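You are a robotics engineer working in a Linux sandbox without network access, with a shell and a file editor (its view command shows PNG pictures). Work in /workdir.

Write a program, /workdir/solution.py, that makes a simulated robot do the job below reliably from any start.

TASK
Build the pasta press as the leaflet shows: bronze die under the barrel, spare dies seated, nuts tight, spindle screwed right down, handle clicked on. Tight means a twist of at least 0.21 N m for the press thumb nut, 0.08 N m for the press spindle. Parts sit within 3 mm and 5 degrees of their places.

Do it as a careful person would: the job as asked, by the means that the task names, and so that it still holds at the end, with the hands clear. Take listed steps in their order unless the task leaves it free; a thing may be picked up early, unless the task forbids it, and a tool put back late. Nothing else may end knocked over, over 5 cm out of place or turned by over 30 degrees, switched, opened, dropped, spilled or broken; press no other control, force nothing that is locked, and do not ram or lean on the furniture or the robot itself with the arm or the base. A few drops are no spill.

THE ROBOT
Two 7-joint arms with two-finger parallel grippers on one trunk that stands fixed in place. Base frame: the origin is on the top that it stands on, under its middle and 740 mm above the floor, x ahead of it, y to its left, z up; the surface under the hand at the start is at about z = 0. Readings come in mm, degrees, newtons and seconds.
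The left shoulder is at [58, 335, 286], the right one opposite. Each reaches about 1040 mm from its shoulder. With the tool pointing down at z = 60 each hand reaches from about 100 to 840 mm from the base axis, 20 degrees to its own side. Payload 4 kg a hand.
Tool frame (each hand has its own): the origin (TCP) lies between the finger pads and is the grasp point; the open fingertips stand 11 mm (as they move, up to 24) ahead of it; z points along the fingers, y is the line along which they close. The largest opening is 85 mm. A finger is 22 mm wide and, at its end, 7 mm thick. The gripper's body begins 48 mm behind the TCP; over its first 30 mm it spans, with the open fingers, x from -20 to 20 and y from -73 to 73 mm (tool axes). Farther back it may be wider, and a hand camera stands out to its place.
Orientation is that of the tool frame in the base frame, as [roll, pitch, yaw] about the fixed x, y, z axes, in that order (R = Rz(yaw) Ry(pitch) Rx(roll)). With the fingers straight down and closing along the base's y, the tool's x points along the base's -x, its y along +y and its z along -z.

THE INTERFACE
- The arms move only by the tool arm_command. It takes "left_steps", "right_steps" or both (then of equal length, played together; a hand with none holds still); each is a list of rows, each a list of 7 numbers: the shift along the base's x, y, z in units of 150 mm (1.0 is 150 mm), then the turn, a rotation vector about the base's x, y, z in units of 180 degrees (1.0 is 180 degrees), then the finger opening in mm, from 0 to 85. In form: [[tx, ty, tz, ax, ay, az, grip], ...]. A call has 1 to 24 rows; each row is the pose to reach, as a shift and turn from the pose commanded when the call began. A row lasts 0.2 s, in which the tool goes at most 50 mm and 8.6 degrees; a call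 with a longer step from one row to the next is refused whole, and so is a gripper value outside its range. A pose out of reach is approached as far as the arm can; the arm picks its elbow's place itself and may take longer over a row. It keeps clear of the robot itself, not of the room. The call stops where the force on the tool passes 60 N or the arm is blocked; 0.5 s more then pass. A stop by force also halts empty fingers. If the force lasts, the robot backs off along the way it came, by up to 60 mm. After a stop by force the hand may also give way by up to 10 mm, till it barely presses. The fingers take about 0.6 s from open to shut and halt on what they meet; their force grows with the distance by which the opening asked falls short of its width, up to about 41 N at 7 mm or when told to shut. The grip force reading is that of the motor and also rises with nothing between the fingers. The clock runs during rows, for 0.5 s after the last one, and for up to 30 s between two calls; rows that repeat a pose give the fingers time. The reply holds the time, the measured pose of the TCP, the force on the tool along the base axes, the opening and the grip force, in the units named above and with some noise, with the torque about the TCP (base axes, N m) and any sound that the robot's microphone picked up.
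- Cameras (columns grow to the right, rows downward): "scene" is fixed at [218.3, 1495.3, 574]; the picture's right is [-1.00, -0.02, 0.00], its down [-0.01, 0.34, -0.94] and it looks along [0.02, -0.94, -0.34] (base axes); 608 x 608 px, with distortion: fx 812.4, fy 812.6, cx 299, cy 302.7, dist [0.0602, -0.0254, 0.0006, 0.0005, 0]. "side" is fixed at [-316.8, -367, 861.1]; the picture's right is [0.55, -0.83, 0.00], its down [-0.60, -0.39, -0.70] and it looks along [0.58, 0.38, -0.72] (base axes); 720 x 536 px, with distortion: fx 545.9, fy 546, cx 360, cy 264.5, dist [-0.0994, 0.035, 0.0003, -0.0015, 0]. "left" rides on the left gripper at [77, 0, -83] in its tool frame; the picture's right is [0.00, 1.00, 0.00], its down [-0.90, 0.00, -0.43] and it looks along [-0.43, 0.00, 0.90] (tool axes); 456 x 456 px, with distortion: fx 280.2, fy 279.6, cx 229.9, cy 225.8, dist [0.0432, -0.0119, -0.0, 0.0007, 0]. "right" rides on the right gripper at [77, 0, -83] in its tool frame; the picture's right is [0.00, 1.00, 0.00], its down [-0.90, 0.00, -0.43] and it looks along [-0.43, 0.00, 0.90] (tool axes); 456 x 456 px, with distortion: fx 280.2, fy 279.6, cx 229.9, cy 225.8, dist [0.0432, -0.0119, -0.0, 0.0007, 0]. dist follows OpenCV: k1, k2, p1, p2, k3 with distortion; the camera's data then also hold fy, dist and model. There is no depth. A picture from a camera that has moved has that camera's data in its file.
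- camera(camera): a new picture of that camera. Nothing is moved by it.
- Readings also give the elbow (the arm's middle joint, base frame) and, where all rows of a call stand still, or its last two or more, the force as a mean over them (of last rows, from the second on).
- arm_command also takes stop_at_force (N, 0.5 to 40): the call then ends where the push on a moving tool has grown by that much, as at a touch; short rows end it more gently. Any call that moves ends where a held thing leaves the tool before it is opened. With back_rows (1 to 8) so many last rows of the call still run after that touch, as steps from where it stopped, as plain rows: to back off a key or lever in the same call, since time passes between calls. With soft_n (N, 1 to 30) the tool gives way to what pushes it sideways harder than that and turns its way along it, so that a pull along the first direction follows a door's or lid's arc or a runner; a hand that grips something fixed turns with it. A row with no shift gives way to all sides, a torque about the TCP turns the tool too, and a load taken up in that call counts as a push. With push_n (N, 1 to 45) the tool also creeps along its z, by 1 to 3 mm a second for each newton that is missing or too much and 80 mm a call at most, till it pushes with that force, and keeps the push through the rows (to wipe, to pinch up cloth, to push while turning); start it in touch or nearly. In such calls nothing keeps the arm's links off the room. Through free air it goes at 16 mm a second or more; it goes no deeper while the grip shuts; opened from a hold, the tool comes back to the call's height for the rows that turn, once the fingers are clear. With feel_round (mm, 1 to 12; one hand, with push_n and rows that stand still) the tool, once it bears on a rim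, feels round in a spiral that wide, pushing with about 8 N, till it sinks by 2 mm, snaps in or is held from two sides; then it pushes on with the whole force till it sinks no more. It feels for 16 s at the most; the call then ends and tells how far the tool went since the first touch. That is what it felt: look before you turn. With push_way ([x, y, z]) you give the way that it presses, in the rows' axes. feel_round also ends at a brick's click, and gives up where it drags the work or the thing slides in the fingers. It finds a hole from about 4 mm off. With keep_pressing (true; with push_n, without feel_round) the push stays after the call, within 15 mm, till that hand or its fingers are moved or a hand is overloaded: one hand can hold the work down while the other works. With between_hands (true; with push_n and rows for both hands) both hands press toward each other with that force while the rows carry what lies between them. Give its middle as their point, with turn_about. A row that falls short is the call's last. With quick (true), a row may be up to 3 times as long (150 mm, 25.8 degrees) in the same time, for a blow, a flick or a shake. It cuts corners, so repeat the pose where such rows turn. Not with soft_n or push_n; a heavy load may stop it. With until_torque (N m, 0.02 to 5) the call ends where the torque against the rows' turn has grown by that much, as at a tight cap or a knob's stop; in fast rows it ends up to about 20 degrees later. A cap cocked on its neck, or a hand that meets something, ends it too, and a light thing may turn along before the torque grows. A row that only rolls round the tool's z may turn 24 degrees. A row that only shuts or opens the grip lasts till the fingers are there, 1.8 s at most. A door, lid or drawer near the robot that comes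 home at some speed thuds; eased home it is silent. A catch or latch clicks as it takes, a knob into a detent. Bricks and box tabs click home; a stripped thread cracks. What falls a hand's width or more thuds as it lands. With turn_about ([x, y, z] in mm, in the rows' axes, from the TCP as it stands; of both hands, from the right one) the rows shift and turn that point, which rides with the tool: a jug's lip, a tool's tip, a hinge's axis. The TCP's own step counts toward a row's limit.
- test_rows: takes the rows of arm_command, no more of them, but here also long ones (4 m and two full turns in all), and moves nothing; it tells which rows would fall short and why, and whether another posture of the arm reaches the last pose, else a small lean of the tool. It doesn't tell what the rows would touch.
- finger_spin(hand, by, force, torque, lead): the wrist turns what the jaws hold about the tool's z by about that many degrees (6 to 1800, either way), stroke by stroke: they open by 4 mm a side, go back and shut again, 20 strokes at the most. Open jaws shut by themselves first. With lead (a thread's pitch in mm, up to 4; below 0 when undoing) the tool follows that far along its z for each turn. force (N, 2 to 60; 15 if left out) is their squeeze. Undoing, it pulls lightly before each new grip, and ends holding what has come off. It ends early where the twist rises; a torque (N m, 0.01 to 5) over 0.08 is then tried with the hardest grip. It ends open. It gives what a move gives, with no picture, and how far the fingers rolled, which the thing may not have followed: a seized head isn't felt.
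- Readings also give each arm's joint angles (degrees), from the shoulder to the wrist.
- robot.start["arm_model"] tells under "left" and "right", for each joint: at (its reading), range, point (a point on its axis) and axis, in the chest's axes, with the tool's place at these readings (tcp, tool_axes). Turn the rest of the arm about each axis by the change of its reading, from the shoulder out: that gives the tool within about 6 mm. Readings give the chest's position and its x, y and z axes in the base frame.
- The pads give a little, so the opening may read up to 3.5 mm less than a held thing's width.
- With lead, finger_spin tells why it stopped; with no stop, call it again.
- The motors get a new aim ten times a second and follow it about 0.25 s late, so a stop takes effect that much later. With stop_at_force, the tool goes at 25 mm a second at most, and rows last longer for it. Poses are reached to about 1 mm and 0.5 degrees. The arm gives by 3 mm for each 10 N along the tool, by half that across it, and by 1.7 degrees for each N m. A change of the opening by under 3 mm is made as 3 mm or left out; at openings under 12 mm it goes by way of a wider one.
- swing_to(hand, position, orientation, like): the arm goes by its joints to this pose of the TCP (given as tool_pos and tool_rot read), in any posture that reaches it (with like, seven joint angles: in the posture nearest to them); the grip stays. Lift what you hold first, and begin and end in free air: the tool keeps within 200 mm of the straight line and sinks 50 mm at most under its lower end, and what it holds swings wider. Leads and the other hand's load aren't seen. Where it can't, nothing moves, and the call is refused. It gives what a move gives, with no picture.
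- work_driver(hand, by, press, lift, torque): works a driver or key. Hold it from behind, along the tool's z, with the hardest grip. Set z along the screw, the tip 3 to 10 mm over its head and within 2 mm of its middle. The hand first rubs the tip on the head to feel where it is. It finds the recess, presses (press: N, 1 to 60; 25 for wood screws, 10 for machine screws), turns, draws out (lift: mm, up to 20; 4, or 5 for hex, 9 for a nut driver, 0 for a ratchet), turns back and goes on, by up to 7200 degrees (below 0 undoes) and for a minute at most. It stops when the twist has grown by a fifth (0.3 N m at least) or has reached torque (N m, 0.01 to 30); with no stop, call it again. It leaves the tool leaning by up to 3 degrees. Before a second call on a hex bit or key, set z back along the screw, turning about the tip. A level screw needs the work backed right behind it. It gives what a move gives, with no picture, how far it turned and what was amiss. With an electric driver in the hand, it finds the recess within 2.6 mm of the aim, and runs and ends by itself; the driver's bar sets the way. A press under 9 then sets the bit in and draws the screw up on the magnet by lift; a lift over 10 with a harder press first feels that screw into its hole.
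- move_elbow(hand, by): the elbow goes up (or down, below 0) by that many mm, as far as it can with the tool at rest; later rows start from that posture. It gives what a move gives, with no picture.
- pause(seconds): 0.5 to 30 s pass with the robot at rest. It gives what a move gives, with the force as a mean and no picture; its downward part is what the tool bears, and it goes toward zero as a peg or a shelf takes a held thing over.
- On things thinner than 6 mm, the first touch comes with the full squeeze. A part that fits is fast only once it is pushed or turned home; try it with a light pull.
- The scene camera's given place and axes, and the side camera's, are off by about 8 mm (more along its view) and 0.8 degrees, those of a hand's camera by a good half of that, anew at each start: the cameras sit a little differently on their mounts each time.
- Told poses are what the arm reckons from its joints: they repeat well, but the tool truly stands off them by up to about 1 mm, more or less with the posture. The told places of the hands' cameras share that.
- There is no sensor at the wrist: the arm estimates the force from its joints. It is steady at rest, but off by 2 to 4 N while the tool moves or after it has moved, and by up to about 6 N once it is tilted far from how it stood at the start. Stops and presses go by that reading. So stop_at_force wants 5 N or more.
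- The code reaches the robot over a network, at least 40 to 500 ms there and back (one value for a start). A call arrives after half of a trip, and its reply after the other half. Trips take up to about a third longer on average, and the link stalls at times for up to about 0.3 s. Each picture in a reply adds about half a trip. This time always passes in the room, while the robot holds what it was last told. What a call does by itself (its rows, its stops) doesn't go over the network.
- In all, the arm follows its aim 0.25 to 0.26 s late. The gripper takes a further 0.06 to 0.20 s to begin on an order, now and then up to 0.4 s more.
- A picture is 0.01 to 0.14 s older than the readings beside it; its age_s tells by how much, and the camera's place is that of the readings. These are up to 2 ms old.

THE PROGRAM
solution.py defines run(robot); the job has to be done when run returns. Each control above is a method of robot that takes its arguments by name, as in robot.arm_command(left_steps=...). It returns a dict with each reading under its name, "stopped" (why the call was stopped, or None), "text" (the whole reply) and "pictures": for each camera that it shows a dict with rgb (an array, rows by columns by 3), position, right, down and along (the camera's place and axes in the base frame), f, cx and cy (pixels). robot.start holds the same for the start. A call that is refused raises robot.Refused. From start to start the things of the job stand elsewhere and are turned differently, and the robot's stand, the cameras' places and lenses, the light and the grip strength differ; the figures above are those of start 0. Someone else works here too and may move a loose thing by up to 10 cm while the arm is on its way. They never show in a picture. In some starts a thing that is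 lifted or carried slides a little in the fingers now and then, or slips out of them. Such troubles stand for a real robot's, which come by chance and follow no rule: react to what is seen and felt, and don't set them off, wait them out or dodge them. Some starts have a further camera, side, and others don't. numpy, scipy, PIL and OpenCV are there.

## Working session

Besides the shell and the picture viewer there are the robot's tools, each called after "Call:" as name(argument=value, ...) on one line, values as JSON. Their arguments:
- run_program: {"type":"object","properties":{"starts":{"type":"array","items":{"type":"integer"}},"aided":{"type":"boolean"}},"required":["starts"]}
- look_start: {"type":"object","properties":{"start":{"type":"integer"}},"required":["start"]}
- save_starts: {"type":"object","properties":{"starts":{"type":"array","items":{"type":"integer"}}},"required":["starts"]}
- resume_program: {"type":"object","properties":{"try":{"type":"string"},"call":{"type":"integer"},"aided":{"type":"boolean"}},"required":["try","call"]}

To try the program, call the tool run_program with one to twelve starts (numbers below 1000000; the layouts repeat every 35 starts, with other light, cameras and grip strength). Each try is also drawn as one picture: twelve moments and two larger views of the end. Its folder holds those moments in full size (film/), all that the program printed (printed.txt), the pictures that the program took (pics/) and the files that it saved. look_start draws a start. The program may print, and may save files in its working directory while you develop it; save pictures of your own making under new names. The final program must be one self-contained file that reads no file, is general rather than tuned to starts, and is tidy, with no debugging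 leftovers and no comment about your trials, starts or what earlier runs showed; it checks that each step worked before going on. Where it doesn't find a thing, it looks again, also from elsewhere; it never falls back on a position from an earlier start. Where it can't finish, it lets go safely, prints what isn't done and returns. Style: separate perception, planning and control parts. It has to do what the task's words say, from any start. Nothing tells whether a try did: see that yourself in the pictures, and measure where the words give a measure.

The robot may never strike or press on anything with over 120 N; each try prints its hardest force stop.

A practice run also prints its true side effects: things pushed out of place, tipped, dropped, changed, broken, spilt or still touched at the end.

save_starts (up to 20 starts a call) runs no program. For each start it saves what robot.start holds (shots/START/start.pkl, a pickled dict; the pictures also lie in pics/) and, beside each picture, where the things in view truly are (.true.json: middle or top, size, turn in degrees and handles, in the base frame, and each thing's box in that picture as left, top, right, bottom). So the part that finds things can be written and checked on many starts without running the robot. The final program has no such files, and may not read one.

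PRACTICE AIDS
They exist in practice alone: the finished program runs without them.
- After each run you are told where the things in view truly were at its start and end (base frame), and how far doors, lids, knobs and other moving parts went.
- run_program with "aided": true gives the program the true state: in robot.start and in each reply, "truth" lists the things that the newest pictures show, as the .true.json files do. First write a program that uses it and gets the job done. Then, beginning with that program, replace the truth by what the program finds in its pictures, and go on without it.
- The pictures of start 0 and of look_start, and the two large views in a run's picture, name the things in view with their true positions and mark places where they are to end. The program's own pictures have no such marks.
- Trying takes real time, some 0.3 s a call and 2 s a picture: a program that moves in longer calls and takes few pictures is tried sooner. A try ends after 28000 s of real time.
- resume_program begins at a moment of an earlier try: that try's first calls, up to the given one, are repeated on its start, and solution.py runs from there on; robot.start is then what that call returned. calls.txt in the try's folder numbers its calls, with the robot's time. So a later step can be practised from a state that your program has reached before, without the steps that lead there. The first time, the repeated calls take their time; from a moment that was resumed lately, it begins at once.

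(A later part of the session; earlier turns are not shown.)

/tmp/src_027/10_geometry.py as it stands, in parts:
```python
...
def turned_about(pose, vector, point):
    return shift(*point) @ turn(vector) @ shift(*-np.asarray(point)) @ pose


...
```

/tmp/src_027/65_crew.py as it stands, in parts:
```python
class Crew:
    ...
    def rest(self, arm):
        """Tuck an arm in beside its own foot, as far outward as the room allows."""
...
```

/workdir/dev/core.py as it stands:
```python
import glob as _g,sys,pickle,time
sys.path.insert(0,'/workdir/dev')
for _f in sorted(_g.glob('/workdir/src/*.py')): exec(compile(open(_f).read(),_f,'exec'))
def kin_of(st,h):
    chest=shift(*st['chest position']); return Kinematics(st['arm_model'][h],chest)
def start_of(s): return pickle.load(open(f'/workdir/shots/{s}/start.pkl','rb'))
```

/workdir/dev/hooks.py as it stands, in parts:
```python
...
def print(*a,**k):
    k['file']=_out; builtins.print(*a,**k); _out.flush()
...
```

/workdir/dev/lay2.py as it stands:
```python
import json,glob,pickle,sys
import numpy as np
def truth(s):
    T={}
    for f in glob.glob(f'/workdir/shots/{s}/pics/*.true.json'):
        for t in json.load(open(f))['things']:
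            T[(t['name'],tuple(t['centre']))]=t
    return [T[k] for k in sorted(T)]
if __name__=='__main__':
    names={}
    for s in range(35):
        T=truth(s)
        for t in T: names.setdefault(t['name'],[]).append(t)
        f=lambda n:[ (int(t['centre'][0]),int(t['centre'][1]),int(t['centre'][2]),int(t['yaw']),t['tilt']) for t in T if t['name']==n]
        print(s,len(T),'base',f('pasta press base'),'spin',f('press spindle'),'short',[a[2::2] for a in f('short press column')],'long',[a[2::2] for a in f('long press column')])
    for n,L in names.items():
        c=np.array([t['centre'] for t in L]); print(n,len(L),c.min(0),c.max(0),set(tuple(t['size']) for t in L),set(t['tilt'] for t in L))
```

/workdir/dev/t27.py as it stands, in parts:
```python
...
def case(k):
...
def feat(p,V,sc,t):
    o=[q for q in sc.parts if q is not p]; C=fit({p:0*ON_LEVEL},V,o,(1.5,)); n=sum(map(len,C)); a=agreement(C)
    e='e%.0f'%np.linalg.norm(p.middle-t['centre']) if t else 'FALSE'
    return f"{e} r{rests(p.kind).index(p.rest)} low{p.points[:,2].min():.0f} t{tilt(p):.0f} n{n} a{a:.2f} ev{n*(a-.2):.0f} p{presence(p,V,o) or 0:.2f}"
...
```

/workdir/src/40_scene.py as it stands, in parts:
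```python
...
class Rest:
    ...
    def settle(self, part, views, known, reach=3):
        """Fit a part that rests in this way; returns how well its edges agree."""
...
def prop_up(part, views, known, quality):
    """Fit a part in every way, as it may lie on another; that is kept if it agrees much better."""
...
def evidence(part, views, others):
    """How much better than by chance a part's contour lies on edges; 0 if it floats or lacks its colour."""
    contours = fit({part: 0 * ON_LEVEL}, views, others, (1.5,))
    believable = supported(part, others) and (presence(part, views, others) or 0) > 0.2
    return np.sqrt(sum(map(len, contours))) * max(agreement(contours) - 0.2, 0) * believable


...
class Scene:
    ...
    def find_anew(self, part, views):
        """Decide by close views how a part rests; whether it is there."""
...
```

```bash
cd /workdir && cat src/55_transfer.py src/60_control.py
```

```text
# ======================================================================================
# Planning: the leaflet's steps, grips, and ways straight down to a part or its place
# ======================================================================================

class Fastening:
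    """How a part that comes to rest `proud` of its place is brought home.

    It is screwed down to a torque or, with no pitch, pushed till it snaps; `top` is the level
    of the face on which the fingertips can feel and push it.
    """

    def __init__(self, proud, top, pitch=0.0, torque=0.0):
        self.proud, self.top, self.pitch, self.torque = proud, top, pitch, torque


class Step:
    """Where a part goes in the base's frame, and the part (`mate`) that guides it there.

    It meets its mate `entry` above its place, and is let go `slide` above it.
    """

    def __init__(self, kind, at, mate, entry, slide=0.0, fastening=None):
        self.kind, self.place, self.mate, self.entry = kind, shift(*at), mate, entry
        self.slide, self.fastening = slide, fastening
        self.proud = fastening.proud if fastening else 0.0


def on_rods(kind, level, xs=(-ROD_X, ROD_X), **more):
    return [Step(kind, (x, ROD_Y, level), "base", ROD_TOP - level, **more) for x in xs]


PLATE_TOP = SLAB + 62 + 12
DIE_FLOOR = PLATE_TOP - 5
BRIDGE_TOP = PLATE_TOP + 100 + 12
PISTON_TOP = DIE_FLOOR + 15 + 75
STEPS = [
    Step("white die", (-SEAT_X, SEAT_Y, SLAB), "base", 4),
    Step("red die", (SEAT_X, SEAT_Y, SLAB), "base", 4),
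    Step("dish", (0, ROD_Y, SLAB), "base", 4),
    *on_rods("short column", SLAB),
    *on_rods("die plate", SLAB + 62, [0], slide=16),
    Step("bronze die", (0, ROD_Y, DIE_FLOOR), "die plate", 5),
    Step("barrel", (0, ROD_Y, PLATE_TOP), "bronze die", 10),
    Step("piston", (0, ROD_Y, DIE_FLOOR + 15), "barrel", PLATE_TOP + 64 - DIE_FLOOR - 15),
    *on_rods("long column", PLATE_TOP),
    *on_rods("bridge", BRIDGE_TOP - 12, [0]),
    *on_rods("nut", BRIDGE_TOP, fastening=Fastening(7.5, 15, pitch=1.25, torque=0.35)),
    Step("spindle", (0, ROD_Y, PISTON_TOP), "bridge", BRIDGE_TOP + 10 - PISTON_TOP,
         fastening=Fastening(20.4, 82, pitch=4.0, torque=0.16)),
    Step("handle", (0, ROD_Y, PISTON_TOP + 82), "spindle", 14, fastening=Fastening(2.0, 30)),
]


class Grip:
    """The tool's pose in a part's frame: `point` lies between the pads, `depth` behind the tips."""

    def __init__(self, width, point, depth=0.0, lean=0.0, yaw=0.0, play=14.0, cost=0.0):
        self.width, self.opening, self.cost = width, width + play, cost
        self.pose = tool_pose(point, yaw, lean) @ shift(z=depth - fingertip(width))

    def holding(self, pose):
        """This grip with the part at another pose in the tool's frame."""
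        grip = copy.copy(self)
        grip.pose = inverse(pose)
        return grip


def leaning_grips(width, height, leans, depths):
    """Grips across a round part, either way round; the deeper and the less they lean, the better."""
    return [Grip(width, Z * height, depth, side * lean,
                 cost=lean / 15 + (side < 0) + (depths[0] - depth) / 2)
            for lean in leans for side in (1, -1) for depth in depths]


def bar_grips(width, leans):
    """Grips across the middle of a flat part, the fingertips' low corners just clear of the table."""
    return [Grip(width, Z * (2.5 + 11 * np.sin(np.radians(lean))), 0, side * lean, cost=lean / 15)
            for lean in leans for side in (1, -1)]


SIDEWAYS = (40, 50, 65, 80, 90)
SLIGHTLY = (15, 28, 40)
GRIPS = {
    **dict.fromkeys(DIES, [Grip(40, Z * 6)]),
    "dish": [Grip(3, (-11, side * 26.5, 9), lean=-5, play=17) for side in (1, -1)],
    "short column": leaning_grips(20, 48, SIDEWAYS, (12, 6, 1)),
    "die plate": [Grip(56, (24, 0, 4.5), lean=-2)],
    "barrel": [Grip(46, Z * 38)],
    "piston": [Grip(18, Z * 58)],
    "long column": [Grip(16, Z * 78)],
    "bridge": [Grip(36, Z * 3)],
    "nut": [Grip(28, Z * 3)],
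    "spindle": [Grip(28, Z * 66)] + leaning_grips(28, 75, SIDEWAYS, (10, 6, 3)),
    "handle": [Grip(28, Z * 8)],
}
# Further grips, which only serve to stand a part up or to put it where there is more room.
SHIFTING_GRIPS = {
    **dict.fromkeys(DIES, leaning_grips(40, 10, SLIGHTLY, (4, 1))),
    "dish": [Grip(56, Z * 12, 3, lean, cost=abs(lean) / 15) for lean in (0, 20, -20, 35, -35)],
    "short column": [Grip(20, Z * 40)] + leaning_grips(20, 48, SLIGHTLY[:2], (10,)),
    "die plate": bar_grips(56, (5, 20, 35, 48)),
    "barrel": leaning_grips(46, 46, SLIGHTLY + SIDEWAYS[1:], (12, 6)),
    "piston": leaning_grips(18, 48, SLIGHTLY + SIDEWAYS[1:], (10, 5, 0)),
    "long column": leaning_grips(16, 80, SLIGHTLY + SIDEWAYS[1:], (6, 0, -2)),
    "bridge": bar_grips(36, (20, 35, 48)),
    "nut": leaning_grips(28, 10, SLIGHTLY, (4, 1)),
    "spindle": [],
    "handle": leaning_grips(28, 18, SLIGHTLY, (8,)),
}


def end_grips(lies, width, out, *heights):
    """Grips on a part that lies in a pose, so far out from its middle and at heights over the table."""
    grips = [Grip(width, (side * out, 0, height), 0, lean, 90 - 90 * side, cost=abs(lean) / 15)
             for height in heights for lean in (0, 18, -18) for side in (1, -1)]
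    return [grip.holding(inverse(grip.pose) @ lies) for grip in grips]


# Grips on an overturned part that leave room for the other hand to take it the right way up.
TURNING_GRIPS = {
    **dict.fromkeys(DIES, end_grips(lying("red die", 20, 20), 40, 0, 13)),
    "dish": end_grips(upended("dish"), 56, 33, 12) + end_grips(on_edge("dish", 12), 24, 33, 34),
    "short column": end_grips(lying("short column", 10, 10), 20, 16, 4),
    "die plate": end_grips(upended("die plate"), 56, 35, 5) + end_grips(on_edge("die plate", 6), 12, 35, 34),
    "barrel": end_grips(upended("barrel"), 54, 0, 52) + end_grips(lying("barrel", 27.5, 23), 46, 10, 18),
    "piston": end_grips(lying("piston", 19.9, 8.9), 18, 8, 8),
    "long column": end_grips(lying("long column", 8, 8), 16, 10, 2.5),
    "bridge": end_grips(upended("bridge"), 36, 42, 8) + end_grips(on_edge("bridge", 6), 12, 45, 14),
    "nut": end_grips(upended("nut"), 28, 0, 2, 5) + end_grips(lying("nut", 14, 14), 28, 2, 8),
    "spindle": end_grips(lying("spindle", 7, 17), 14, 10, 4),
    "handle": end_grips(upended("handle"), 16, 42, 2, 5) + end_grips(on_edge("handle", 21.5), 16, 45, 6, 9),
}
BARS = ("dish", "die plate", "bridge", "handle")


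def twins(kind):
    """The poses that leave a part looking the same."""
    turns = [turn(Z * yaw) for yaw in range(0, 360, 180 if kind in BARS else 15)]
    return turns + [upended(kind) @ pose for pose in turns if "column" in kind or kind in DIES]


PICK_RISE = 70.0    # of the hover above a part
PLACE_RISE = 45.0   # of the hover above the entry of a place
DRAW = 45.0         # how far a part is drawn out of a tight spot
SHUT = Grip(0, Z * 30, play=0)


class Reach:
    """A straight way to a tool pose: from `top`, taken in `posture`, by way of a hover."""

    def __init__(self, tool, hover, posture, merit=0.0):
        self.tool, self.posture, self.merit = tool, posture, merit
        self.top = self.hover = hover
        self.back = unit(hover[:3, 3] - tool[:3, 3])


class Reacher:
    """Finds the ways straight down on which one arm takes or leaves a part."""

    def __init__(self, kinematics, obstacles, kind):
        self.kinematics, self.obstacles, self.kind = kinematics, obstacles, kind

    def room(self, grip, tool, heights):
        """How good the room round the hand is at heights above a pose; None if it is too little."""
        opened, tips, upper = hand(grip.opening), 6.0, 12.0
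        for height in heights:
            tips = self.obstacles.clearance(opened.tips, raised(tool, height), tips)
            upper = self.obstacles.clearance(opened.upper, raised(tool, height), upper)
            if tips < 1.0 or upper < 3.0:
                return None
        return tips + upper

    def postures(self, start, poses):
        path = self.kinematics.follow(start, poses)
        if path is not None and self.obstacles.limb_clearance(self.kinematics.limbs(path)[1]) > LIMB_ROOM:
            return path
        return None

    def heighten(self, reach, grip):
        """Begin a reach where the hand and the part are well clear of everything."""
        router = Router(self.kinematics, self.obstacles, grip.opening, (SHAPES[self.kind], inverse(grip.pose)))
        for height in range(0, 240, 20):
            top = raised(reach.hover, height)
            if not self.room(grip, top, [0]):
                return
            if router.clearance(top, MARGIN) >= MARGIN:
                path = self.postures(reach.posture, straight(reach.hover, top, 30))
                if path is not None:
                    reach.top, reach.posture = top, path[-1]
                return

    def rolls(self, grip, tool, stroke):
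        """The poses of a roll by a stroke; None if the hand lacks the room for it."""
        poses = [tool @ turn(Z * angle) for angle in np.linspace(0, stroke, stroke // 10 + 1)[1:]]
        roomy = all(self.obstacles.clearance(hand(grip.opening).upper, pose, 16) >= 16 for pose in poses)
        return poses if roomy else None

    def best(self, grip, tools, rise, stroke=0):
        """The reach to one of the tool poses with the most room and the least strain, or None."""
        tools = [tool for tool in tools if carry(tool, hand(grip.width).whole.hull)[:, 2].min() > 1.2]
        hovers, options = [raised(tool, rise) for tool in tools], []
        for twist in TWISTS if tools else ():
            low, high = np.split(self.kinematics.postures(tools + hovers, twist), 2)
            strain = self.kinematics.strain(low) + self.kinematics.strain(high) + abs(twist) / 12
            options += [(strain[i], i, high[i]) for i in np.nonzero(np.abs(low - high).max(axis=1) < 70)[0]]
        best, rooms = None, {}
        for strain, i, posture in sorted(options, key=lambda option: option[0]):
            if best and best.merit > 17 - strain:
                break
            if i not in rooms:
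                rooms[i] = self.room(grip, tools[i], np.linspace(0, rise, 2 + int(rise / 18)))
            if not rooms[i] or (best and rooms[i] - strain <= best.merit):
                continue
            down, roll = [hovers[i]] + straight(hovers[i], tools[i], 30), self.rolls(grip, tools[i], stroke)
            if roll is not None and self.postures(posture, down + roll) is not None:
                best = Reach(tools[i], hovers[i], posture, rooms[i] - strain)
        if best:
            self.heighten(best, grip)
        return best

    def to_part(self, grip, pose):
        """The reach to the part as it lies, or is to lie, on the table."""
        tools = [pose @ twin @ grip.pose for twin in twins(self.kind)]
        tools = [tool for tool in tools if abs(tool[2, 1]) < 0.3 and tool[2, 2] < -0.4]
        most_level = min((abs(tool[2, 1]) for tool in tools), default=0)
        return self.best(grip, [tool for tool in tools if abs(tool[2, 1]) < most_level + 0.1], PICK_RISE)

    def to_place(self, grip, step, base, stroke=0):
        place = raised(base.pose @ step.place, step.slide)
        tools = [place @ twin @ grip.pose for twin in twins(self.kind) if twin[2, 2] > 0]
        return self.best(grip, tools, step.entry - step.slide + PLACE_RISE, stroke)

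    def along_tool(self, tool):
        """The reach to a tool pose in free air, along the tool's own z."""
        hover = tool @ shift(z=-PICK_RISE)
        for twist in TWISTS:
            (posture,) = self.kinematics.postures([hover], twist)
            if not np.isnan(posture[0]) and self.postures(posture, straight(hover, tool, 30)) is not None:
                return Reach(tool, hover, posture)
        return None

    def to_top(self, part):
        """The reach that sets the shut fingertips on the top of a part, near its middle."""
        points = part.points
        points = points[points[:, 2] > points[:, 2].max() - 2]
        top = points[np.linalg.norm(points - part.middle, axis=1).argmin()]
        tools = [Grip(0, top, lean=lean, yaw=yaw).pose for lean in (0, 25) for yaw in range(0, 360, 30)]
        return self.best(SHUT, tools, PICK_RISE)

    def way_out(self, part, reach, goal):
        """The shift by which the fingertips can draw a part farthest into the open, or None."""
        def room(offset):
            return self.obstacles.clearance(part.shape, moved(part.pose, offset), 30)

        options = []
        for angle in range(0, 360, 20):
            offset = carry(turn(Z * angle), DRAW * X)
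            tools = straight(reach.tool, moved(reach.tool, offset))
            if min(room(offset * share) for share in (0.25, 0.5, 1)) > min(room(0 * offset) - 1, 3) and \
                    all(self.room(SHUT, tool, [0, 35, 70]) for tool in tools) and \
                    self.postures(reach.posture, straight(reach.top, reach.tool, 30) + tools) is not None:
                options.append((room(offset) - np.linalg.norm(part.middle + offset - goal) / 4, offset))
        return max(options, key=lambda option: option[0])[1] if options else None


def laid_rest(kind):
    """The way in which a part is put down."""
    return RESTS[kind][0]


def free_spots(scene, part, shoulder):
    """Other poses on the open table at which an arm may leave a part, roomy and near ones first."""
    grid = level_grid(np.arange(200, 600, 20), np.arange(scene.right_wall + 150, 500, 20), 0).reshape(-1, 3)
    from_feet = np.hypot(grid[:, 0] - shoulder[0], np.abs(grid[:, 1]) - abs(shoulder[1]))
    from_arm, away = (np.linalg.norm(grid[:, :2] - point[:2], axis=1) for point in (shoulder, part.middle))
    fair = (from_feet > 310) & (from_arm < 700) & (away > 50)
    grid, away, rest = grid[fair], away[fair], laid_rest(part.kind)
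    others = spatial.cKDTree(np.concatenate([body.points[:, :2] for body in scene.bodies if body is not part]))
    poses = [turn(Z * yaw) @ rest.pose for yaw in range(0, rest.turns, 60)]
    outlines = [10 * np.unique((carry(pose, part.shape.points)[:, :2] / 10).round(), axis=0) for pose in poses]
    rooms = np.array([others.query(grid[:, None, :2] + outline, distance_upper_bound=80)[0].min(axis=1)
                      for outline in outlines]).clip(0, 80)
    chosen = []
    for index in np.argsort(away / 15 - rooms.max(axis=0)):
        if len(chosen) < 6 and all(np.linalg.norm(grid[index] - grid[other]) > 80 for other in chosen):
            chosen.append(index)
    return [moved(poses[i], grid[index]) for index in chosen
            for i in np.argsort(-rooms[:, index]) if rooms[i, index] > 15]


def counter_grips(kind, pose, width):
    """How a second hand can take a part from the first: grips, and its tool in the first's frame."""
    first, options = hand(width).whole, []
    for grip, twin in itertools.product(GRIPS[kind][:2], twins(kind)):
        tool = pose @ twin @ grip.pose
        if tool[2, 2] < 0.4:
            way = [(grip.width, 0)] + [(grip.opening, back) for back in (0, 20, 45)]
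            gap = min(first.distance(carry(tool @ shift(z=-back), hand(opening).whole.points)).min()
                      for opening, back in way)
            options.append((gap, grip, tool))
    return [option[1:] for option in sorted(options, key=lambda option: -option[0])[:4] if option[0] > 2]


def meeting_poses(giver, taker, counters):
    """Level tool poses for one arm at which the other can meet it, the easiest first.

    The arms are given by their routers, the other's tool by its poses in the first one's frame.
    """
    across = unit(taker.kinematics.shoulder - giver.kinematics.shoulder)
    tools = [planar(x, y, z, yaw) @ turn(swing_between(Z, across)) @ turn(Z * roll)
             for x, y, z, yaw, roll in itertools.product((300, 380, 460), (-130, 0, 130), (250, 340, 430, 500),
                                                         (-25, 0, 25), range(0, 360, 45))]
    cost = giver.kinematics.strain(giver.kinematics.postures(tools)) + [tool[2, 3] / 50 for tool in tools]
    options = []
    for counter in counters:
        postures = taker.kinematics.postures([tool @ counter @ shift(z=-PICK_RISE / 2) for tool in tools])
        options += [option for option in zip(cost + taker.kinematics.strain(postures), tools, postures)
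                    if np.isfinite(option[0])]
    options.sort(key=lambda option: option[0])
    roomy = (tool for _, tool, posture in options if taker.roomy(posture) and giver.clearance(tool, 30) >= 30)
    return list(itertools.islice(roomy, 12))


# ======================================================================================
# Control: the arms
# ======================================================================================

class Trouble(Exception):
    """A step that did not work out."""


class Refusal(Trouble):
    """A call that the robot refused."""


def pose_from_reading(position, angles):
    pose = shift(*position)
    pose[:3, :3] = Rotation.from_euler("xyz", angles, degrees=True).as_matrix()
    return pose


OVERTRAVEL = 7.0     # beyond an expected touch, so that the arm's give builds up a clear force


def floats(values):
    return [float(value) for value in values]


class Link:
    """The robot, with its newest readings and the number of things that were heard to snap on."""

    def __init__(self, robot):
        self.robot = robot
        self.readings = dict(robot.start)
        self.snaps = 0

    def call(self, control, **arguments):
        try:
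            reply = getattr(self.robot, control)(**arguments)
        except self.robot.Refused as refusal:
            raise Refusal(f"{control} was refused: {refusal}") from refusal
        self.readings.update(reply)
        heard = " ".join(line for line in reply["text"].splitlines() if line.startswith("heard"))
        self.snaps += ("snap" in heard or "click" in heard) - ("pop" in heard)
        return reply


class Arm:
    """One arm: its readings, its commanded pose (`aim`) and the moves that it can make."""

    def __init__(self, link, name):
        self.link, self.name = link, name
        start = link.robot.start
        chest = shift(*start["chest position"])
        chest[:3, :3] = Rotation.from_matrix(np.array(start["chest axes"]).T).as_matrix()
        self.kinematics = Kinematics(start["arm_model"][name], chest)
        self.aim = self.pose
        self.opening = min(85.0, self.gap)
        self.mount = Mount(start["pictures"][name])
        self.camera = inverse(self.pose) @ View(start["pictures"][name], self.mount, []).told
        self.home = None        # the posture in which it rests
        self.lift = 0.0         # how far its hand is then lifted from hanging down
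        self.reach = None       # the way straight down that the hand is on
        self.grasp = None       # the grip that the fingers are set for
        self.hold = None        # what they hold, and how
        self.source = None      # the reach by which they took it, and its pose there

    @property
    def part(self):
        return self.hold and self.hold.part

    def reading(self, name):
        return np.array(self.link.readings[f"{self.name}_{name}"], float)

    @property
    def pose(self):
        return pose_from_reading(self.reading("tool_pos"), self.reading("tool_rot"))

    @property
    def joints(self):
        return self.reading("joint angles")

    @property
    def gap(self):
        return float(self.reading("finger_gap"))

    @property
    def holding(self):
        """Whether the fingers are shut on something as wide as their grip."""
        return self.opening == 0 and max(0.8, self.grasp.width - 5) < self.gap < self.grasp.width + 4

    def bodies(self, joints=None):
        """The foot, the limbs and the hand, now or in another posture."""
        tool = self.pose if joints is None else self.kinematics.forward(joints)[0][0]
        return self.kinematics.bodies(self.joints if joints is None else joints) + \
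            [Body(hand(self.gap).whole, tool)]

    def rows(self, poses):
        return [floats([*(pose[:3, 3] - self.aim[:3, 3]) / 150,
                        *turn_of(pose @ inverse(self.aim)) / 180, self.opening]) for pose in poses]

    def check_hold(self):
        if self.hold and not self.holding:
            raise Trouble(f"the {self.part.kind} has slipped out of the fingers")

    def run(self, poses, **options):
        """Go through poses, a row each; the last reply tells whether that was stopped."""
        for first in range(0, len(poses), 24):
            batch = poses[first:first + 24]
            reply = self.link.call("arm_command", **{f"{self.name}_steps": self.rows(batch)}, **options)
            self.aim = batch[-1]
            if reply["stopped"] or "push_n" in options or not alike(self.aim, self.pose, 8, 3):
                self.aim = self.pose
            self.check_hold()
            if reply["stopped"]:
                break
        return reply

    def move(self, goal, step=30.0, **options):
        return self.run(straight(self.aim, goal, step, 7.5), **options)

    def roll(self, angle):
        """Roll about the tool's z."""
        self.run(straight(self.aim, self.aim @ turn(Z * angle), angle=22))

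    def settle(self, goal, within=0.3):
        """Go to a pose and make up for what the arm stands off it."""
        self.move(goal, step=15)
        for _ in range(3):
            pose = self.pose
            if alike(goal, pose, within, within / 2):
                return
            self.move(goal @ inverse(pose) @ self.aim)
        if not alike(goal, self.pose, 2, 2):
            raise Trouble(f"the {self.name} hand doesn't get to its pose")

    def lower(self, depths, back=Z):
        """Go straight down, a row for each depth; tells whether something was met on the way.

        The force reading wanders, so a stop well before the end counts only if it comes again.
        """
        poses, last = [moved(self.aim, -back * depth) for depth in depths], np.inf
        while self.run(poses, stop_at_force=6)["stopped"]:
            left = [back @ (self.pose - pose)[:3, 3] for pose in poses]
            if left[-1] < OVERTRAVEL + 3 or left[-1] > last - 2:
                return True
            print("    early stop", round(left[-1], 1))  # dev
            poses, last = [pose for pose, ahead in zip(poses, left) if ahead > 0.5], left[-1]
        return False

    def push(self, force, rows=8, **options):
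        self.run([self.aim] * rows, push_n=force, push_way=[0, 0, -1], **options)

    def spin(self, angle, fastening):
        """One stroke of screwing: how far the fingers rolled, and whether the torque was reached."""
        reply = self.link.call("finger_spin", hand=self.name, by=float(angle),
                               torque=fastening.torque, lead=fastening.pitch * float(np.sign(angle)))
        self.aim = self.pose
        return abs(reply["fingers rolled"]), "torque asked" in (reply["stopped"] or "")

    def grip(self, opening):
        self.opening = float(np.clip(opening, 0, 85))
        return self.run([self.aim])

    def swing(self, joints, goal=None, splits=2):
        """Go by the joints to a posture, in parts if need be; False if the arm refuses to."""
        goal = self.kinematics.forward(joints)[0][0] if goal is None else goal
        with warnings.catch_warnings():
            warnings.filterwarnings("ignore", "Gimbal lock")
            angles = Rotation.from_matrix(goal[:3, :3]).as_euler("xyz", degrees=True)
        try:
            reply = self.link.call("swing_to", hand=self.name, position=floats(goal[:3, 3]),
                                   orientation=floats(angles), like=floats(joints))
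        except Refusal:
            return splits > 0 and self.swing((self.joints + joints) / 2, None, splits - 1) and \
                self.swing(joints, goal, splits - 1)
        self.aim = goal if distance(goal, self.pose) < 3 else self.pose
        self.check_hold()
        if reply["stopped"]:
            raise Trouble(f"the {self.name} arm was stopped on its way: {reply['stopped']}")
        return True
```

```bash
cd /workdir && cat dev/t27.py; echo ------; cat dev/t26.py; echo -----; cat dev/replay.py; head -c 400 dev/ks.txt
```

```text
# replays find_anew on all logged inspections
exec(open('/workdir/dev/replay.py').read())
import io,contextlib,itertools as it
I=pickle.load(open('/workdir/dev/insp.pkl','rb'))
def case(k):
    run,ns,i,kind=I[k]
    if run not in _L: _L.clear()
    A=[at(run,n) for n in ns]; V=[a[2] for a in A]; b=A[0][0]; sc=b.scene; part=sc.parts[i]
    E=[e for e in logof(run)['log'] if e['n'] in ns]
    T=[t for e in E for t in e['truth'] if DEV.NAMES.get(t['name'],t['name'])==kind]
    T=[t for t in T if not any(p is not part and p.kind==kind and np.linalg.norm(p.middle-t['centre'])<8 for p in sc.parts)]
    t=min(T,key=lambda t:np.linalg.norm(part.middle-t['centre'])) if T else None
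    if t and np.linalg.norm(part.middle-t['centre'])>160: t=None
    return sc,part,V,t
def tilt(p): return np.degrees(np.arccos(np.clip(p.pose[2,2],-1,1)))
def feat(p,V,sc,t):
    o=[q for q in sc.parts if q is not p]; C=fit({p:0*ON_LEVEL},V,o,(1.5,)); n=sum(map(len,C)); a=agreement(C)
    e='e%.0f'%np.linalg.norm(p.middle-t['centre']) if t else 'FALSE'
    return f"{e} r{rests(p.kind).index(p.rest)} low{p.points[:,2].min():.0f} t{tilt(p):.0f} n{n} a{a:.2f} ev{n*(a-.2):.0f} p{presence(p,V,o) or 0:.2f}"
def one(k):
    sc,part,V,t=case(k); t0=time.time(); inc=feat(part,V,sc,t); before=list(sc.parts); m=part.middle
    with contextlib.redirect_stdout(io.StringIO()): sc.find_anew(part,V)
    new=[p for p in sc.parts if p not in before or p is part]
    print(k,I[k][0][2:].replace('_start','/'),I[k][1][0],I[k][3],m.round().astype(int),('T%s t%s'%(np.array(t['centre'],int),t['tilt'])) if t else '-','| in',inc,'| out',feat(new[0],V,sc,t) if new else 'none','%.0fs'%(time.time()-t0),flush=True)
if __name__=='__main__':
    ks=[int(a) for a in sys.argv[1:]]
    if not ks:
        seen=[]
        for k,(run,ns,i,kind) in enumerate(I):
            if run not in _L: _L.clear()
            e=[e for e in logof(run)['log'] if e['n']==ns[0]][0]; p=e['parts'][i][1]
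            if not any(r==run and kk==kind and alike(p,q,6,20) for r,kk,q in seen): ks.append(k); seen.append((run,kind,p))
        _L.clear(); print(len(ks),*ks,file=open('/workdir/dev/ks.txt','w'))
    from multiprocessing import Pool
    with Pool(2) as P: P.map(one,ks,4)
------
exec(open('/workdir/dev/replay.py').read())
run,n0,cnt,stp=sys.argv[1],int(sys.argv[2]),int(sys.argv[3]),int(sys.argv[4])
V=[at(run,n)[2] for n in range(n0,n0+cnt)]
for off in ((70,-60,20),(-30,20,-10),(10,8,3),(0,95,40)):
    b=at(run,n0)[0]; sc=b.scene; true=sc.one('base').pose
    sc.move_press(moved(true@turn(Z*off[2]),(*off[:2],0)))
    t=time.time(); f=sc.update(V,2*LIKELY,STEPS[stp]); print('==>',off,np.round(sc.one('base').pose[:2,3]-true[:2,3],1),round(yaw_of(sc.one('base').pose@inverse(true)),1),round(time.time()-t),'s')
-----
exec(open('/workdir/dev/logs.py').read()); exec(open('/workdir/dev/fake.py').read())
import warnings; warnings.simplefilter('ignore')
import os; _cwd=os.getcwd(); os.chdir('/tmp'); exec(open('/workdir/dev/hooks.py').read()); os.chdir(_cwd); del print
_L={}
def logof(run):
    if run not in _L: _L[run]=pickle.load(open(f'/workdir/runs/{run}/log.pkl','rb'))
    return _L[run]
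def at(run,n):
    """builder (with a fake robot), arm and view at picture n of a run"""
    L=logof(run); e=[x for x in L['log'] if x['n']==n][0] if n>0 else L['log'][n]
    S=pickle.load(open(sorted(glob.glob(f'/workdir/runs/{run}/state*.pkl'))[0],'rb')) if glob.glob(f'/workdir/runs/{run}/state*.pkl') else None
    f=Fake.__new__(Fake); f.start=dict(L['start']); f.r={**f.start,**e['readings']}; f.k={h:kin_of(f.start,h) for h in('left','right')}; f.log=[]
    b=Builder(f); b.crew.link.readings.update(e['readings']); DEV.crew=b.crew; DEV.truth=e['truth']
    for k,pose,fitted,rest in e['parts']:
        p=Part(k,pose); p.step=None if fitted is None or fitted is False else STEPS[fitted]; p.rest=None if rest is None else rests(k)[min(rest,len(rests(k))-1)]; b.scene.parts.append(p)
    if S: b.scene.right_wall,b.scene.far_wall=S['walls']
    for a in b.crew.arms:
        a.aim=a.pose; a.opening=a.gap
        if S: a.mount.correction,a.mount.wood,a.home,a.camera=S[a.name]
    arm=getattr(b.crew,e['hand']); arm.mount.correction,arm.mount.wood=e['mount']; b.crew.working={arm}
    if e['held'] is not None: 
        h=arm.hold=Hold.__new__(Hold); h.part=b.scene.parts[e['held']]
        h.pose,h.error,h.quality=e['hold'] if isinstance(e['hold'],tuple) else (e['hold'],np.eye(4),.65)
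    return b,arm,b.crew.view(arm,e['picture'])
def zoom(v,bodies,point,r=30,sc=6):
    im=overlay(v,bodies,sc,(255,0,255)); m=(im==(255,0,255)).all(-1); im[cv2.dilate(m.astype(np.uint8),np.ones((2,2)))>0]=(255,0,255)
    c=((v.project(point)+.5)*sc).astype(int); im=np.pad(im,((r*sc,r*sc),(r*sc,r*sc),(0,0)))
    return im[c[1]:c[1]+2*r*sc,c[0]:c[0]+2*r*sc]
93 0 1 2 3 4 5 6 7 8 9 10 11 12 13 14 15 16 17 18 19 20 21 22 23 24 25 26 27 33 36 37 38 39 40 43 44 51 52 53 54 55 56 57 58 59 62 65 69 72 84 121 127 128 129 130 131 133 134 135 137 138 143 144 145 146 147 148 149 150 151 152 153 154 155 156 157 159 162 165 168 169 170 171 172 173 174 175 176 177 178 179 182 185
```

```bash
cd /workdir && cat dev/logs.py | head -20; cp -r src /tmp/src_028; (time timeout 570 python3 dev/t27.py $(cut -d' ' -f2- dev/ks.txt)) > /tmp/t27.out 2>&1; wc -l /tmp/t27.out
```

```text
exec(open('/workdir/dev/core.py').read())
from PIL import Image
from lay2 import truth
import glob
NAMES={'pasta press base':'base','catch dish':'dish','short press column':'short column','long press column':'long column','press barrel':'barrel','press piston':'piston','press bridge':'bridge','press thumb nut':'nut','press spindle':'spindle','press handle':'handle'}
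def load(path):
    L=pickle.load(open(path+'/log.pkl','rb')); mounts={h:Mount(L['start']['pictures'][h]) for h in('left','right')}; views=[]
    def mk(h,pic,r,tag):
        o='left' if h=='right' else 'right'; P=lambda h:pose_from_reading(r[h+'_tool_pos'],r[h+'_tool_rot'])
        rob=[Body(hand(r[h+'_finger_gap']).fingers,P(h)),TRUNK,Body(hand(r[o+'_finger_gap']).whole,P(o))]+kin_of(L['start'],h).bodies(np.array(r[h+'_joint angles']))[:2]+kin_of(L['start'],o).bodies(np.array(r[o+'_joint angles']))
        v=View(pic,mounts[h],rob); v.tag=tag; v.side=h; v.r=r; views.append(v)
    for h in mounts: mk(h,L['start']['pictures'][h],L['start'],'start')
    for e in L['log']: mk(e['hand'],e['picture'],e['readings'],e['tag'])
    return views,mounts,L
def true_parts(s):
    out=[]
    for t in truth(s):
        k=NAMES.get(t['name'],t['name']); sh=SHAPES[k]
        P=planar(*t['centre'],t['yaw'])
        if t['tilt']>20: P=P@turn(X*t['tilt'])
97 /tmp/t27.out
```

```bash
cd /workdir && sort -n /tmp/t27.out | sed -E 's/\[[^]]*\]//g; s/ n[0-9]+//g; s/ ev[-0-9]+//g' | cut -c1-130
```

```text
0 4/0 22 nut  T t180 | in e1 r1 low0 t180 a0.55 p0.94 | out e1 r1 low0 t180 a0.56 p0.94 4s
real	9m0.602s
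sys	0m2.311s
user	16m38.038s
1 4/0 31 nut  T t0 | in e2 r0 low-0 t0 a0.28 p0.86 | out e1 r0 low0 t0 a0.72 p0.96 5s
2 5/0 22 handle  - | in FALSE r1 low0 t180 a0.40 p0.82 | out FALSE r1 low0 t180 a0.41 p0.82 9s
3 5/0 31 handle  - | in FALSE r0 low-0 t0 a0.35 p0.82 | out FALSE r0 low0 t0 a0.37 p0.82 9s
4 5/0 40 bridge  T t180 | in e2 r1 low-0 t180 a0.31 p0.83 | out e1 r1 low-0 t180 a0.48 p0.84 8s
5 5/0 57 dish  T t180 | in e4 r1 low0 t180 a0.38 p0.98 | out e2 r1 low-0 t180 a0.53 p1.00 12s
6 5/0 66 dish  T t0 | in e1 r0 low0 t0 a0.49 p1.00 | out e1 r0 low-0 t180 a0.85 p1.00 11s
7 5/0 77 barrel  T t180 | in e1 r2 low0 t180 a0.38 p0.62 | out e1 r0 low0 t180 a0.46 p0.63 7s
8 5/0 86 barrel  T t94 | in e65 r0 low-0 t0 a0.05 p0.03 | out e1 r1 low-0 t94 a0.46 p0.88 10s
9 6/15 22 white die  T t0 | in e2 r0 low0 t0 a0.60 p0.99 | out e1 r0 low0 t0 a0.69 p1.00 6s
10 6/15 57 short column  T t90 | in e1 r2 low1 t90 a0.56 p0.88 | out e1 r2 low1 t90 a0.71 p0.89 6s
11 6/15 71 short column  T t90 | in e2 r2 low1 t90 a0.65 p0.93 | out e1 r2 low1 t90 a0.83 p0.95 8s
12 6/15 107 barrel  T t0 | in e1 r0 low0 t0 a0.59 p0.55 | out e1 r0 low0 t0 a0.70 p0.54 4s
13 6/15 123 long column  T t0 | in e1 r1 low10 t0 a0.31 p0.92 | out e1 r0 low11 t180 a0.54 p0.93 7s
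14 6/15 144 handle  - | in FALSE r0 low0 t0 a0.21 p0.78 | out FALSE r1 low-0 t1 a0.37 p0.83 24s
15 6/15 148 nut  T t0 | in e3 r0 low0 t0 a0.29 p0.88 | out e1 r0 low0 t0 a0.77 p0.98 11s
16 6/15 167 spindle  T t84 | in e1 r0 low-0 t84 a0.54 p0.84 | out e1 r0 low-0 t84 a0.57 p0.84 8s
17 6/16 22 white die  T t90 | in e1 r1 low0 t90 a0.77 p0.97 | out e1 r1 low-1 t89 a0.80 p0.97 9s
18 6/16 26 nut  T t0 | in e1 r0 low0 t0 a0.79 p0.95 | out e1 r1 low-0 t0 a0.82 p0.95 6s
19 6/16 34 short column  - | in FALSE r1 low24 t0 a0.08 p0.03 | out none 12s
20 6/16 60 short column  T t0 | in e0 r0 low0 t0 a0.47 p0.40 | out e0 r0 low0 t0 a0.55 p0.41 6s
21 6/16 69 handle  - | in FALSE r0 low0 t0 a0.38 p0.75 | out FALSE r0 low0 t0 a0.43 p0.75 19s
22 6/16 73 short column  T t90 | in e1 r2 low1 t90 a0.69 p0.95 | out e0 r2 low1 t90 a0.82 p0.93 10s
23 6/16 93 die plate  T t0 | in e1 r0 low0 t0 a0.61 p0.86 | out e0 r0 low0 t0 a0.67 p0.86 9s
24 6/16 121 barrel  T t0 | in e0 r0 low0 t0 a0.64 p0.61 | out e0 r0 low0 t0 a0.66 p0.61 7s
25 6/16 138 long column  T t0 | in e1 r1 low10 t0 a0.60 p0.77 | out e2 r0 low11 t2 a0.68 p0.78 8s
26 6/16 151 long column  T t0 | in e0 r1 low10 t0 a0.70 p0.76 | out e2 r0 low12 t180 a0.73 p0.77 5s
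27 6/16 175 nut  T t180 | in e1 r1 low-0 t180 a0.65 p0.91 | out e1 r1 low-0 t180 a0.70 p0.91 6s
33 6/16 223 nut  - | in FALSE r1 low-0 t180 a0.71 p0.89 | out FALSE r1 low-0 t180 a0.71 p0.89 5s
36 6/17 22 white die  T t0 | in e1 r0 low0 t0 a0.69 p1.00 | out e1 r0 low0 t0 a0.77 p1.00 7s
37 6/17 35 die plate  T t0 | in e0 r0 low0 t0 a0.74 p0.86 | out e0 r0 low0 t0 a0.78 p0.87 14s
38 6/17 58 short column  - | in FALSE r2 low1 t90 a0.03 p0.25 | out FALSE r2 low12 t87 a0.50 p0.99 14s
39 6/17 74 short column  - | in FALSE r1 low10 t0 a0.04 p0.23 | out none 2s
40 6/17 81 short column  - | in FALSE r0 low14 t0 a0.16 p0.34 | out none 14s
43 6/17 101 short column  - | in FALSE r1 low10 t0 a0.14 p0.53 | out none 8s
44 6/17 109 short column  - | in FALSE r2 low1 t90 a0.00 p0.00 | out none 6s
51 6/17 159 short column  - | in FALSE r1 low24 t0 a0.03 p0.14 | out none 4s
52 6/18 39 short column  T t90 | in e1 r2 low1 t90 a0.85 p0.95 | out e1 r2 low1 t90 a0.87 p0.96 5s
53 6/18 54 die plate  T t0 | in e1 r0 low0 t0 a0.80 p0.85 | out e0 r0 low0 t0 a0.82 p0.85 7s
54 6/18 58 handle  - | in FALSE r2 low0 t90 a0.15 p0.76 | out FALSE r0 low0 t0 a0.54 p0.92 12s
55 6/18 87 long column  T t90 | in e0 r2 low0 t90 a0.84 p0.98 | out e0 r2 low0 t90 a0.89 p0.99 7s
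56 6/18 102 bridge  T t90 | in e3 r2 low0 t90 a0.56 p0.48 | out e1 r2 low0 t90 a0.62 p0.48 10s
57 6/18 120 nut  T t90 | in e1 r2 low0 t90 a0.72 p0.86 | out e1 r2 low0 t90 a0.75 p0.87 7s
58 6/18 139 nut  T t0 | in e2 r0 low0 t0 a0.63 p0.85 | out e1 r0 low0 t0 a0.88 p0.87 5s
59 6/18 153 spindle  - | in FALSE r1 low14 t93 a0.04 p0.05 | out none 24s
62 6/18 173 spindle  T t71 | in e1 r0 low15 t72 a0.50 p0.97 | out e0 r0 low15 t72 a0.62 p0.98 29s
65 6/18 193 spindle  - | in FALSE r1 low0 t93 a0.21 p0.82 | out none 20s
69 6/18 232 spindle  - | in FALSE r0 low14 t84 a0.09 p0.48 | out FALSE r0 low7 t81 a0.37 p0.48 24s
72 6/18 252 spindle  - | in FALSE r1 low14 t93 a0.02 p0.55 | out none 13s
84 6/18 327 spindle  - | in FALSE r1 low0 t93 a0.06 p0.70 | out none 23s
121 6/18 563 spindle  - | in FALSE r2 low4 t3 a0.11 p0.41 | out none 21s
127 6/19 22 white die  T t0 | in e1 r0 low0 t0 a0.75 p1.00 | out e1 r0 low0 t0 a0.77 p1.00 5s
128 6/19 40 dish  - | in FALSE r0 low14 t0 a0.01 p0.00 | out none 12s
129 6/19 48 dish  - | in FALSE r1 low14 t180 a0.04 p0.01 | out none 12s
130 6/19 64 dish  T t0 | in e10 r0 low20 t1 a0.37 p0.89 | out e1 r0 low20 t2 a0.66 p1.00 32s
131 6/19 68 dish  - | in FALSE r1 low14 t180 a0.06 p0.07 | out none 9s
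133 6/19 80 dish  - | in FALSE r2 low14 t90 a0.00 p0.00 | out none 8s
134 6/19 84 dish  - | in FALSE r2 low14 t90 a0.00 p0.00 | out none 8s
135 6/19 92 dish  - | in FALSE r1 low14 t180 a0.03 p0.00 | out none 10s
137 6/19 116 dish  T t0 | in e8 r1 low21 t179 a0.32 p0.92 | out e1 r1 low19 t177 a0.74 p1.00 36s
138 6/19 124 short column  - | in FALSE r1 low1 t1 a0.49 p0.00 | out none 9s
143 6/20 22 white die  T t0 | in e1 r0 low0 t0 a0.65 p1.00 | out e1 r0 low-0 t180 a0.72 p1.00 6s
144 6/20 36 red die  T t0 | in e2 r0 low0 t0 a0.50 p0.99 | out e1 r0 low0 t0 a0.51 p0.98 3s
145 6/20 49 dish  T t0 | in e2 r1 low-0 t180 a0.72 p1.00 | out e1 r1 low-0 t0 a0.71 p1.00 14s
146 6/20 58 dish  T t0 | in e1 r1 low-0 t180 a0.67 p1.00 | out e1 r1 low-0 t0 a0.71 p1.00 14s
147 6/20 71 short column  T t0 | in e1 r0 low0 t0 a0.49 p0.44 | out e1 r0 low0 t0 a0.55 p0.45 4s
148 6/20 88 die plate  T t0 | in e1 r0 low0 t0 a0.73 p0.87 | out e1 r1 low-0 t0 a0.77 p0.87 14s
149 6/20 111 barrel  T t0 | in e1 r0 low0 t0 a0.64 p0.59 | out e0 r0 low0 t0 a0.66 p0.59 7s
150 6/20 130 long column  T t90 | in e17 r2 low0 t90 a0.14 p0.73 | out e1 r2 low9 t90 a0.70 p0.98 16s
151 6/20 149 bridge  T t180 | in e1 r1 low-0 t180 a0.67 p0.82 | out e1 r1 low-0 t180 a0.78 p0.83 11s
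152 6/20 153 handle  - | in FALSE r0 low0 t0 a0.14 p0.66 | out FALSE r0 low0 t0 a0.56 p0.77 20s
153 6/20 183 spindle  T t84 | in e1 r0 low-0 t84 a0.48 p0.75 | out e1 r0 low-0 t84 a0.54 p0.77 11s
154 6/20 204 spindle  - | in FALSE r2 low4 t0 a0.02 p0.09 | out none 10s
155 6/20 219 spindle  - | in FALSE r1 low14 t93 a0.15 p0.73 | out none 16s
156 6/20 235 spindle  - | in FALSE r1 low14 t93 a0.16 p0.75 | out none 16s
157 6/20 243 spindle  - | in FALSE r1 low14 t93 a0.12 p0.72 | out none 23s
159 6/20 276 spindle  - | in FALSE r0 low-0 t84 a0.00 p0.13 | out none 11s
162 6/20 299 spindle  - | in FALSE r1 low14 t93 a0.04 p0.68 | out none 16s
165 6/20 319 spindle  - | in FALSE r2 low22 t2 a0.14 p0.38 | out FALSE r0 low14 t84 a0.42 p0.75 20s
168 6/21 22 white die  T t0 | in e1 r0 low0 t0 a0.71 p1.00 | out e1 r0 low0 t0 a0.71 p1.00 3s
169 6/21 39 dish  T t0 | in e1 r1 low-0 t180 a0.74 p1.00 | out e1 r0 low0 t0 a0.66 p1.00 14s
170 6/21 52 short column  T t0 | in e1 r0 low0 t0 a0.53 p0.37 | out e0 r0 low0 t180 a0.65 p0.38 4s
171 6/21 73 bronze die  T t0 | in e1 r0 low0 t0 a0.37 p0.57 | out e1 r0 low-0 t180 a0.42 p0.57 5s
172 6/21 96 piston  T t99 | in e17 r1 low-0 t98 a0.21 p0.56 | out e1 r1 low-0 t98 a0.67 p0.88 15s
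173 6/21 114 long column  T t0 | in e1 r1 low10 t0 a0.54 p0.87 | out e2 r0 low11 t1 a0.58 p0.87 6s
174 6/21 131 bridge  T t0 | in e1 r0 low0 t0 a0.52 p0.64 | out e1 r0 low0 t0 a0.54 p0.64 10s
175 6/21 144 nut  T t0 | in e1 r0 low0 t0 a0.64 p0.93 | out e1 r0 low0 t0 a0.77 p0.94 12s
176 6/21 158 nut  T t90 | in e3 r2 low0 t90 a0.26 p0.71 | out e1 r2 low0 t90 a0.70 p0.80 9s
177 6/22 38 short column  T t90 | in e1 r2 low1 t90 a0.50 p0.94 | out e0 r2 low1 t90 a0.57 p0.94 5s
178 6/22 50 die plate  T t0 | in e1 r0 low0 t0 a0.75 p0.87 | out e1 r0 low0 t0 a0.75 p0.87 9s
179 6/22 59 die plate  T t17 | in e1 r1 low-1 t163 a0.46 p0.93 | out e1 r1 low-0 t17 a0.75 p0.93 25s
182 6/22 144 die plate  - | in FALSE r2 low19 t81 a0.04 p0.11 | out none 10s
185 6/22 194 die plate  - | in FALSE r2 low11 t99 a0.03 p0.15 | out none 10s
```

```bash
cd /workdir && cat > dev/t28.py <<'E'
exec(open('/workdir/dev/t27.py').read().split("if __name__")[0])
for k in map(int,sys.argv[1:]):
    sc,part,V,t=case(k)
    with contextlib.redirect_stdout(io.StringIO()): 
        before=list(sc.parts); sc.find_anew(part,V)
    p=[p for p in sc.parts if p not in before or p is part][0]
    o=[q for q in sc.parts if q is not p]; s=p.pose; m=p.middle; out=[]
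    for v in (0*Z,180*s[:3,0]):
        p.pose=turned_about(s,v,m); prop_up(p,V,o,p.rest.settle(p,V,o)); out.append(feat(p,V,sc,t)+' z%.1f'%evidence(p,V,o))
    print(k,p.kind,t and t['tilt'],*out,sep=' | ',flush=True)
E
(python3 dev/t28.py 5 6 130 145 169 0 1 18 27 58 > /tmp/a.out &  python3 dev/t28.py 137 146 4 151 174 7 12 24 149 15 175 > /tmp/b.out; wait); cat /tmp/a.out /tmp/b.out; grep -n "dish" src/20_models.py; grep -n "def agreement" -A12 src/30_camera.py
```

```text
5 | dish | 180 | e2 r1 low-0 t180 n317 a0.53 ev105 p1.00 z5.9 | e2 r1 low-0 t0 n565 a0.32 ev65 p1.00 z2.7
6 | dish | 0 | e1 r0 low-0 t180 n300 a0.85 ev194 p1.00 z11.2 | e1 r0 low-0 t0 n548 a0.66 ev254 p1.00 z10.8
130 | dish | 0 | e1 r0 low20 t2 n624 a0.66 ev286 p1.00 z11.5 | e1 r0 low20 t178 n374 a0.78 ev218 p1.00 z11.3
145 | dish | 0 | e1 r1 low-0 t0 n570 a0.71 ev291 p1.00 z12.2 | e1 r1 low-0 t180 n322 a0.78 ev187 p1.00 z10.4
169 | dish | 0 | e1 r0 low0 t0 n574 a0.66 ev263 p1.00 z11.0 | e1 r0 low-0 t180 n336 a0.74 ev183 p1.00 z10.0
0 | nut | 180 | e1 r1 low0 t180 n489 a0.56 ev175 p0.94 z7.9 | e1 r1 low-0 t0 n331 a0.45 ev82 p0.89 z4.5
1 | nut | 0 | e1 r0 low0 t0 n299 a0.72 ev156 p0.96 z9.0 | e1 r0 low-0 t180 n439 a0.41 ev93 p0.91 z4.5
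18 | nut | 0 | e1 r1 low-0 t0 n304 a0.82 ev188 p0.95 z10.8 | e1 r1 low-0 t180 n461 a0.39 ev85 p0.90 z4.0
27 | nut | 180 | e1 r1 low-0 t180 n500 a0.70 ev251 p0.91 z11.2 | e1 r1 low-0 t0 n343 a0.38 ev63 p0.88 z3.4
58 | nut | 0 | e1 r0 low0 t0 n324 a0.88 ev219 p0.87 z12.2 | e1 r0 low-0 t180 n474 a0.36 ev76 p0.79 z3.5
137 | dish | 0 | e1 r1 low19 t177 n387 a0.74 ev210 p1.00 z10.7 | e1 r1 low19 t3 n635 a0.61 ev260 p1.00 z10.3
146 | dish | 0 | e1 r1 low-0 t0 n571 a0.71 ev292 p1.00 z12.2 | e1 r1 low-0 t180 n323 a0.78 ev187 p1.00 z10.4
4 | bridge | 180 | e1 r1 low-0 t180 n653 a0.48 ev183 p0.84 z7.1 | e1 r1 low-0 t0 n929 a0.17 ev-28 p0.85 z0.0
151 | bridge | 180 | e1 r1 low-0 t180 n645 a0.78 ev373 p0.83 z14.7 | e1 r1 low-0 t0 n906 a0.23 ev23 p0.83 z0.8
174 | bridge | 0 | e1 r0 low0 t0 n968 a0.54 ev325 p0.64 z10.4 | e0 r0 low-0 t180 n694 a0.22 ev12 p0.60 z0.4
7 | barrel | 180 | e1 r0 low0 t180 n585 a0.46 ev152 p0.63 z6.3 | e1 r0 low-0 t0 n802 a0.15 ev-37 p0.54 z0.0
12 | barrel | 0 | e1 r0 low0 t0 n462 a0.70 ev232 p0.54 z10.8 | e1 r0 low0 t180 n358 a0.32 ev44 p0.52 z2.3
24 | barrel | 0 | e1 r0 low0 t0 n750 a0.66 ev346 p0.61 z12.6 | e1 r0 low0 t180 n571 a0.24 ev24 p0.53 z1.0
149 | barrel | 0 | e0 r0 low0 t0 n741 a0.66 ev339 p0.59 z12.4 | e1 r0 low0 t180 n567 a0.23 ev15 p0.50 z0.6
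15 | nut | 0 | e1 r0 low0 t0 n309 a0.77 ev177 p0.98 z10.1 | e1 r0 low0 t180 n460 a0.37 ev79 p0.92 z3.7
175 | nut | 0 | e1 r0 low0 t0 n334 a0.77 ev189 p0.94 z10.4 | e1 r0 low0 t180 n483 a0.37 ev81 p0.88 z3.7
32:def dish_shape():
70:    "dish": dish_shape(),
255:def agreement(contours):
256-    """The share of contour points that lie on a clear edge."""
257-    count = sum(len(contour) for contour in contours)
258-    hits = sum(np.sum(contour.weights * np.exp(-0.5 * (contour.misses() / 0.8) ** 2))
259-               for contour in contours)
260-    return float(hits / max(count, 20))
261-
262-
263-EVERY_WAY = np.diag([3.0, 3.0, 3.0, 4.0, 4.0, 4.0])
264-ON_LEVEL = np.diag([5.0, 5.0, 0, 0, 0, 0])[:2]
265-ON_LEVEL_TURNING = np.diag([5.0, 5.0, 0, 0, 0, 5.0])[[0, 1, 5]]
```

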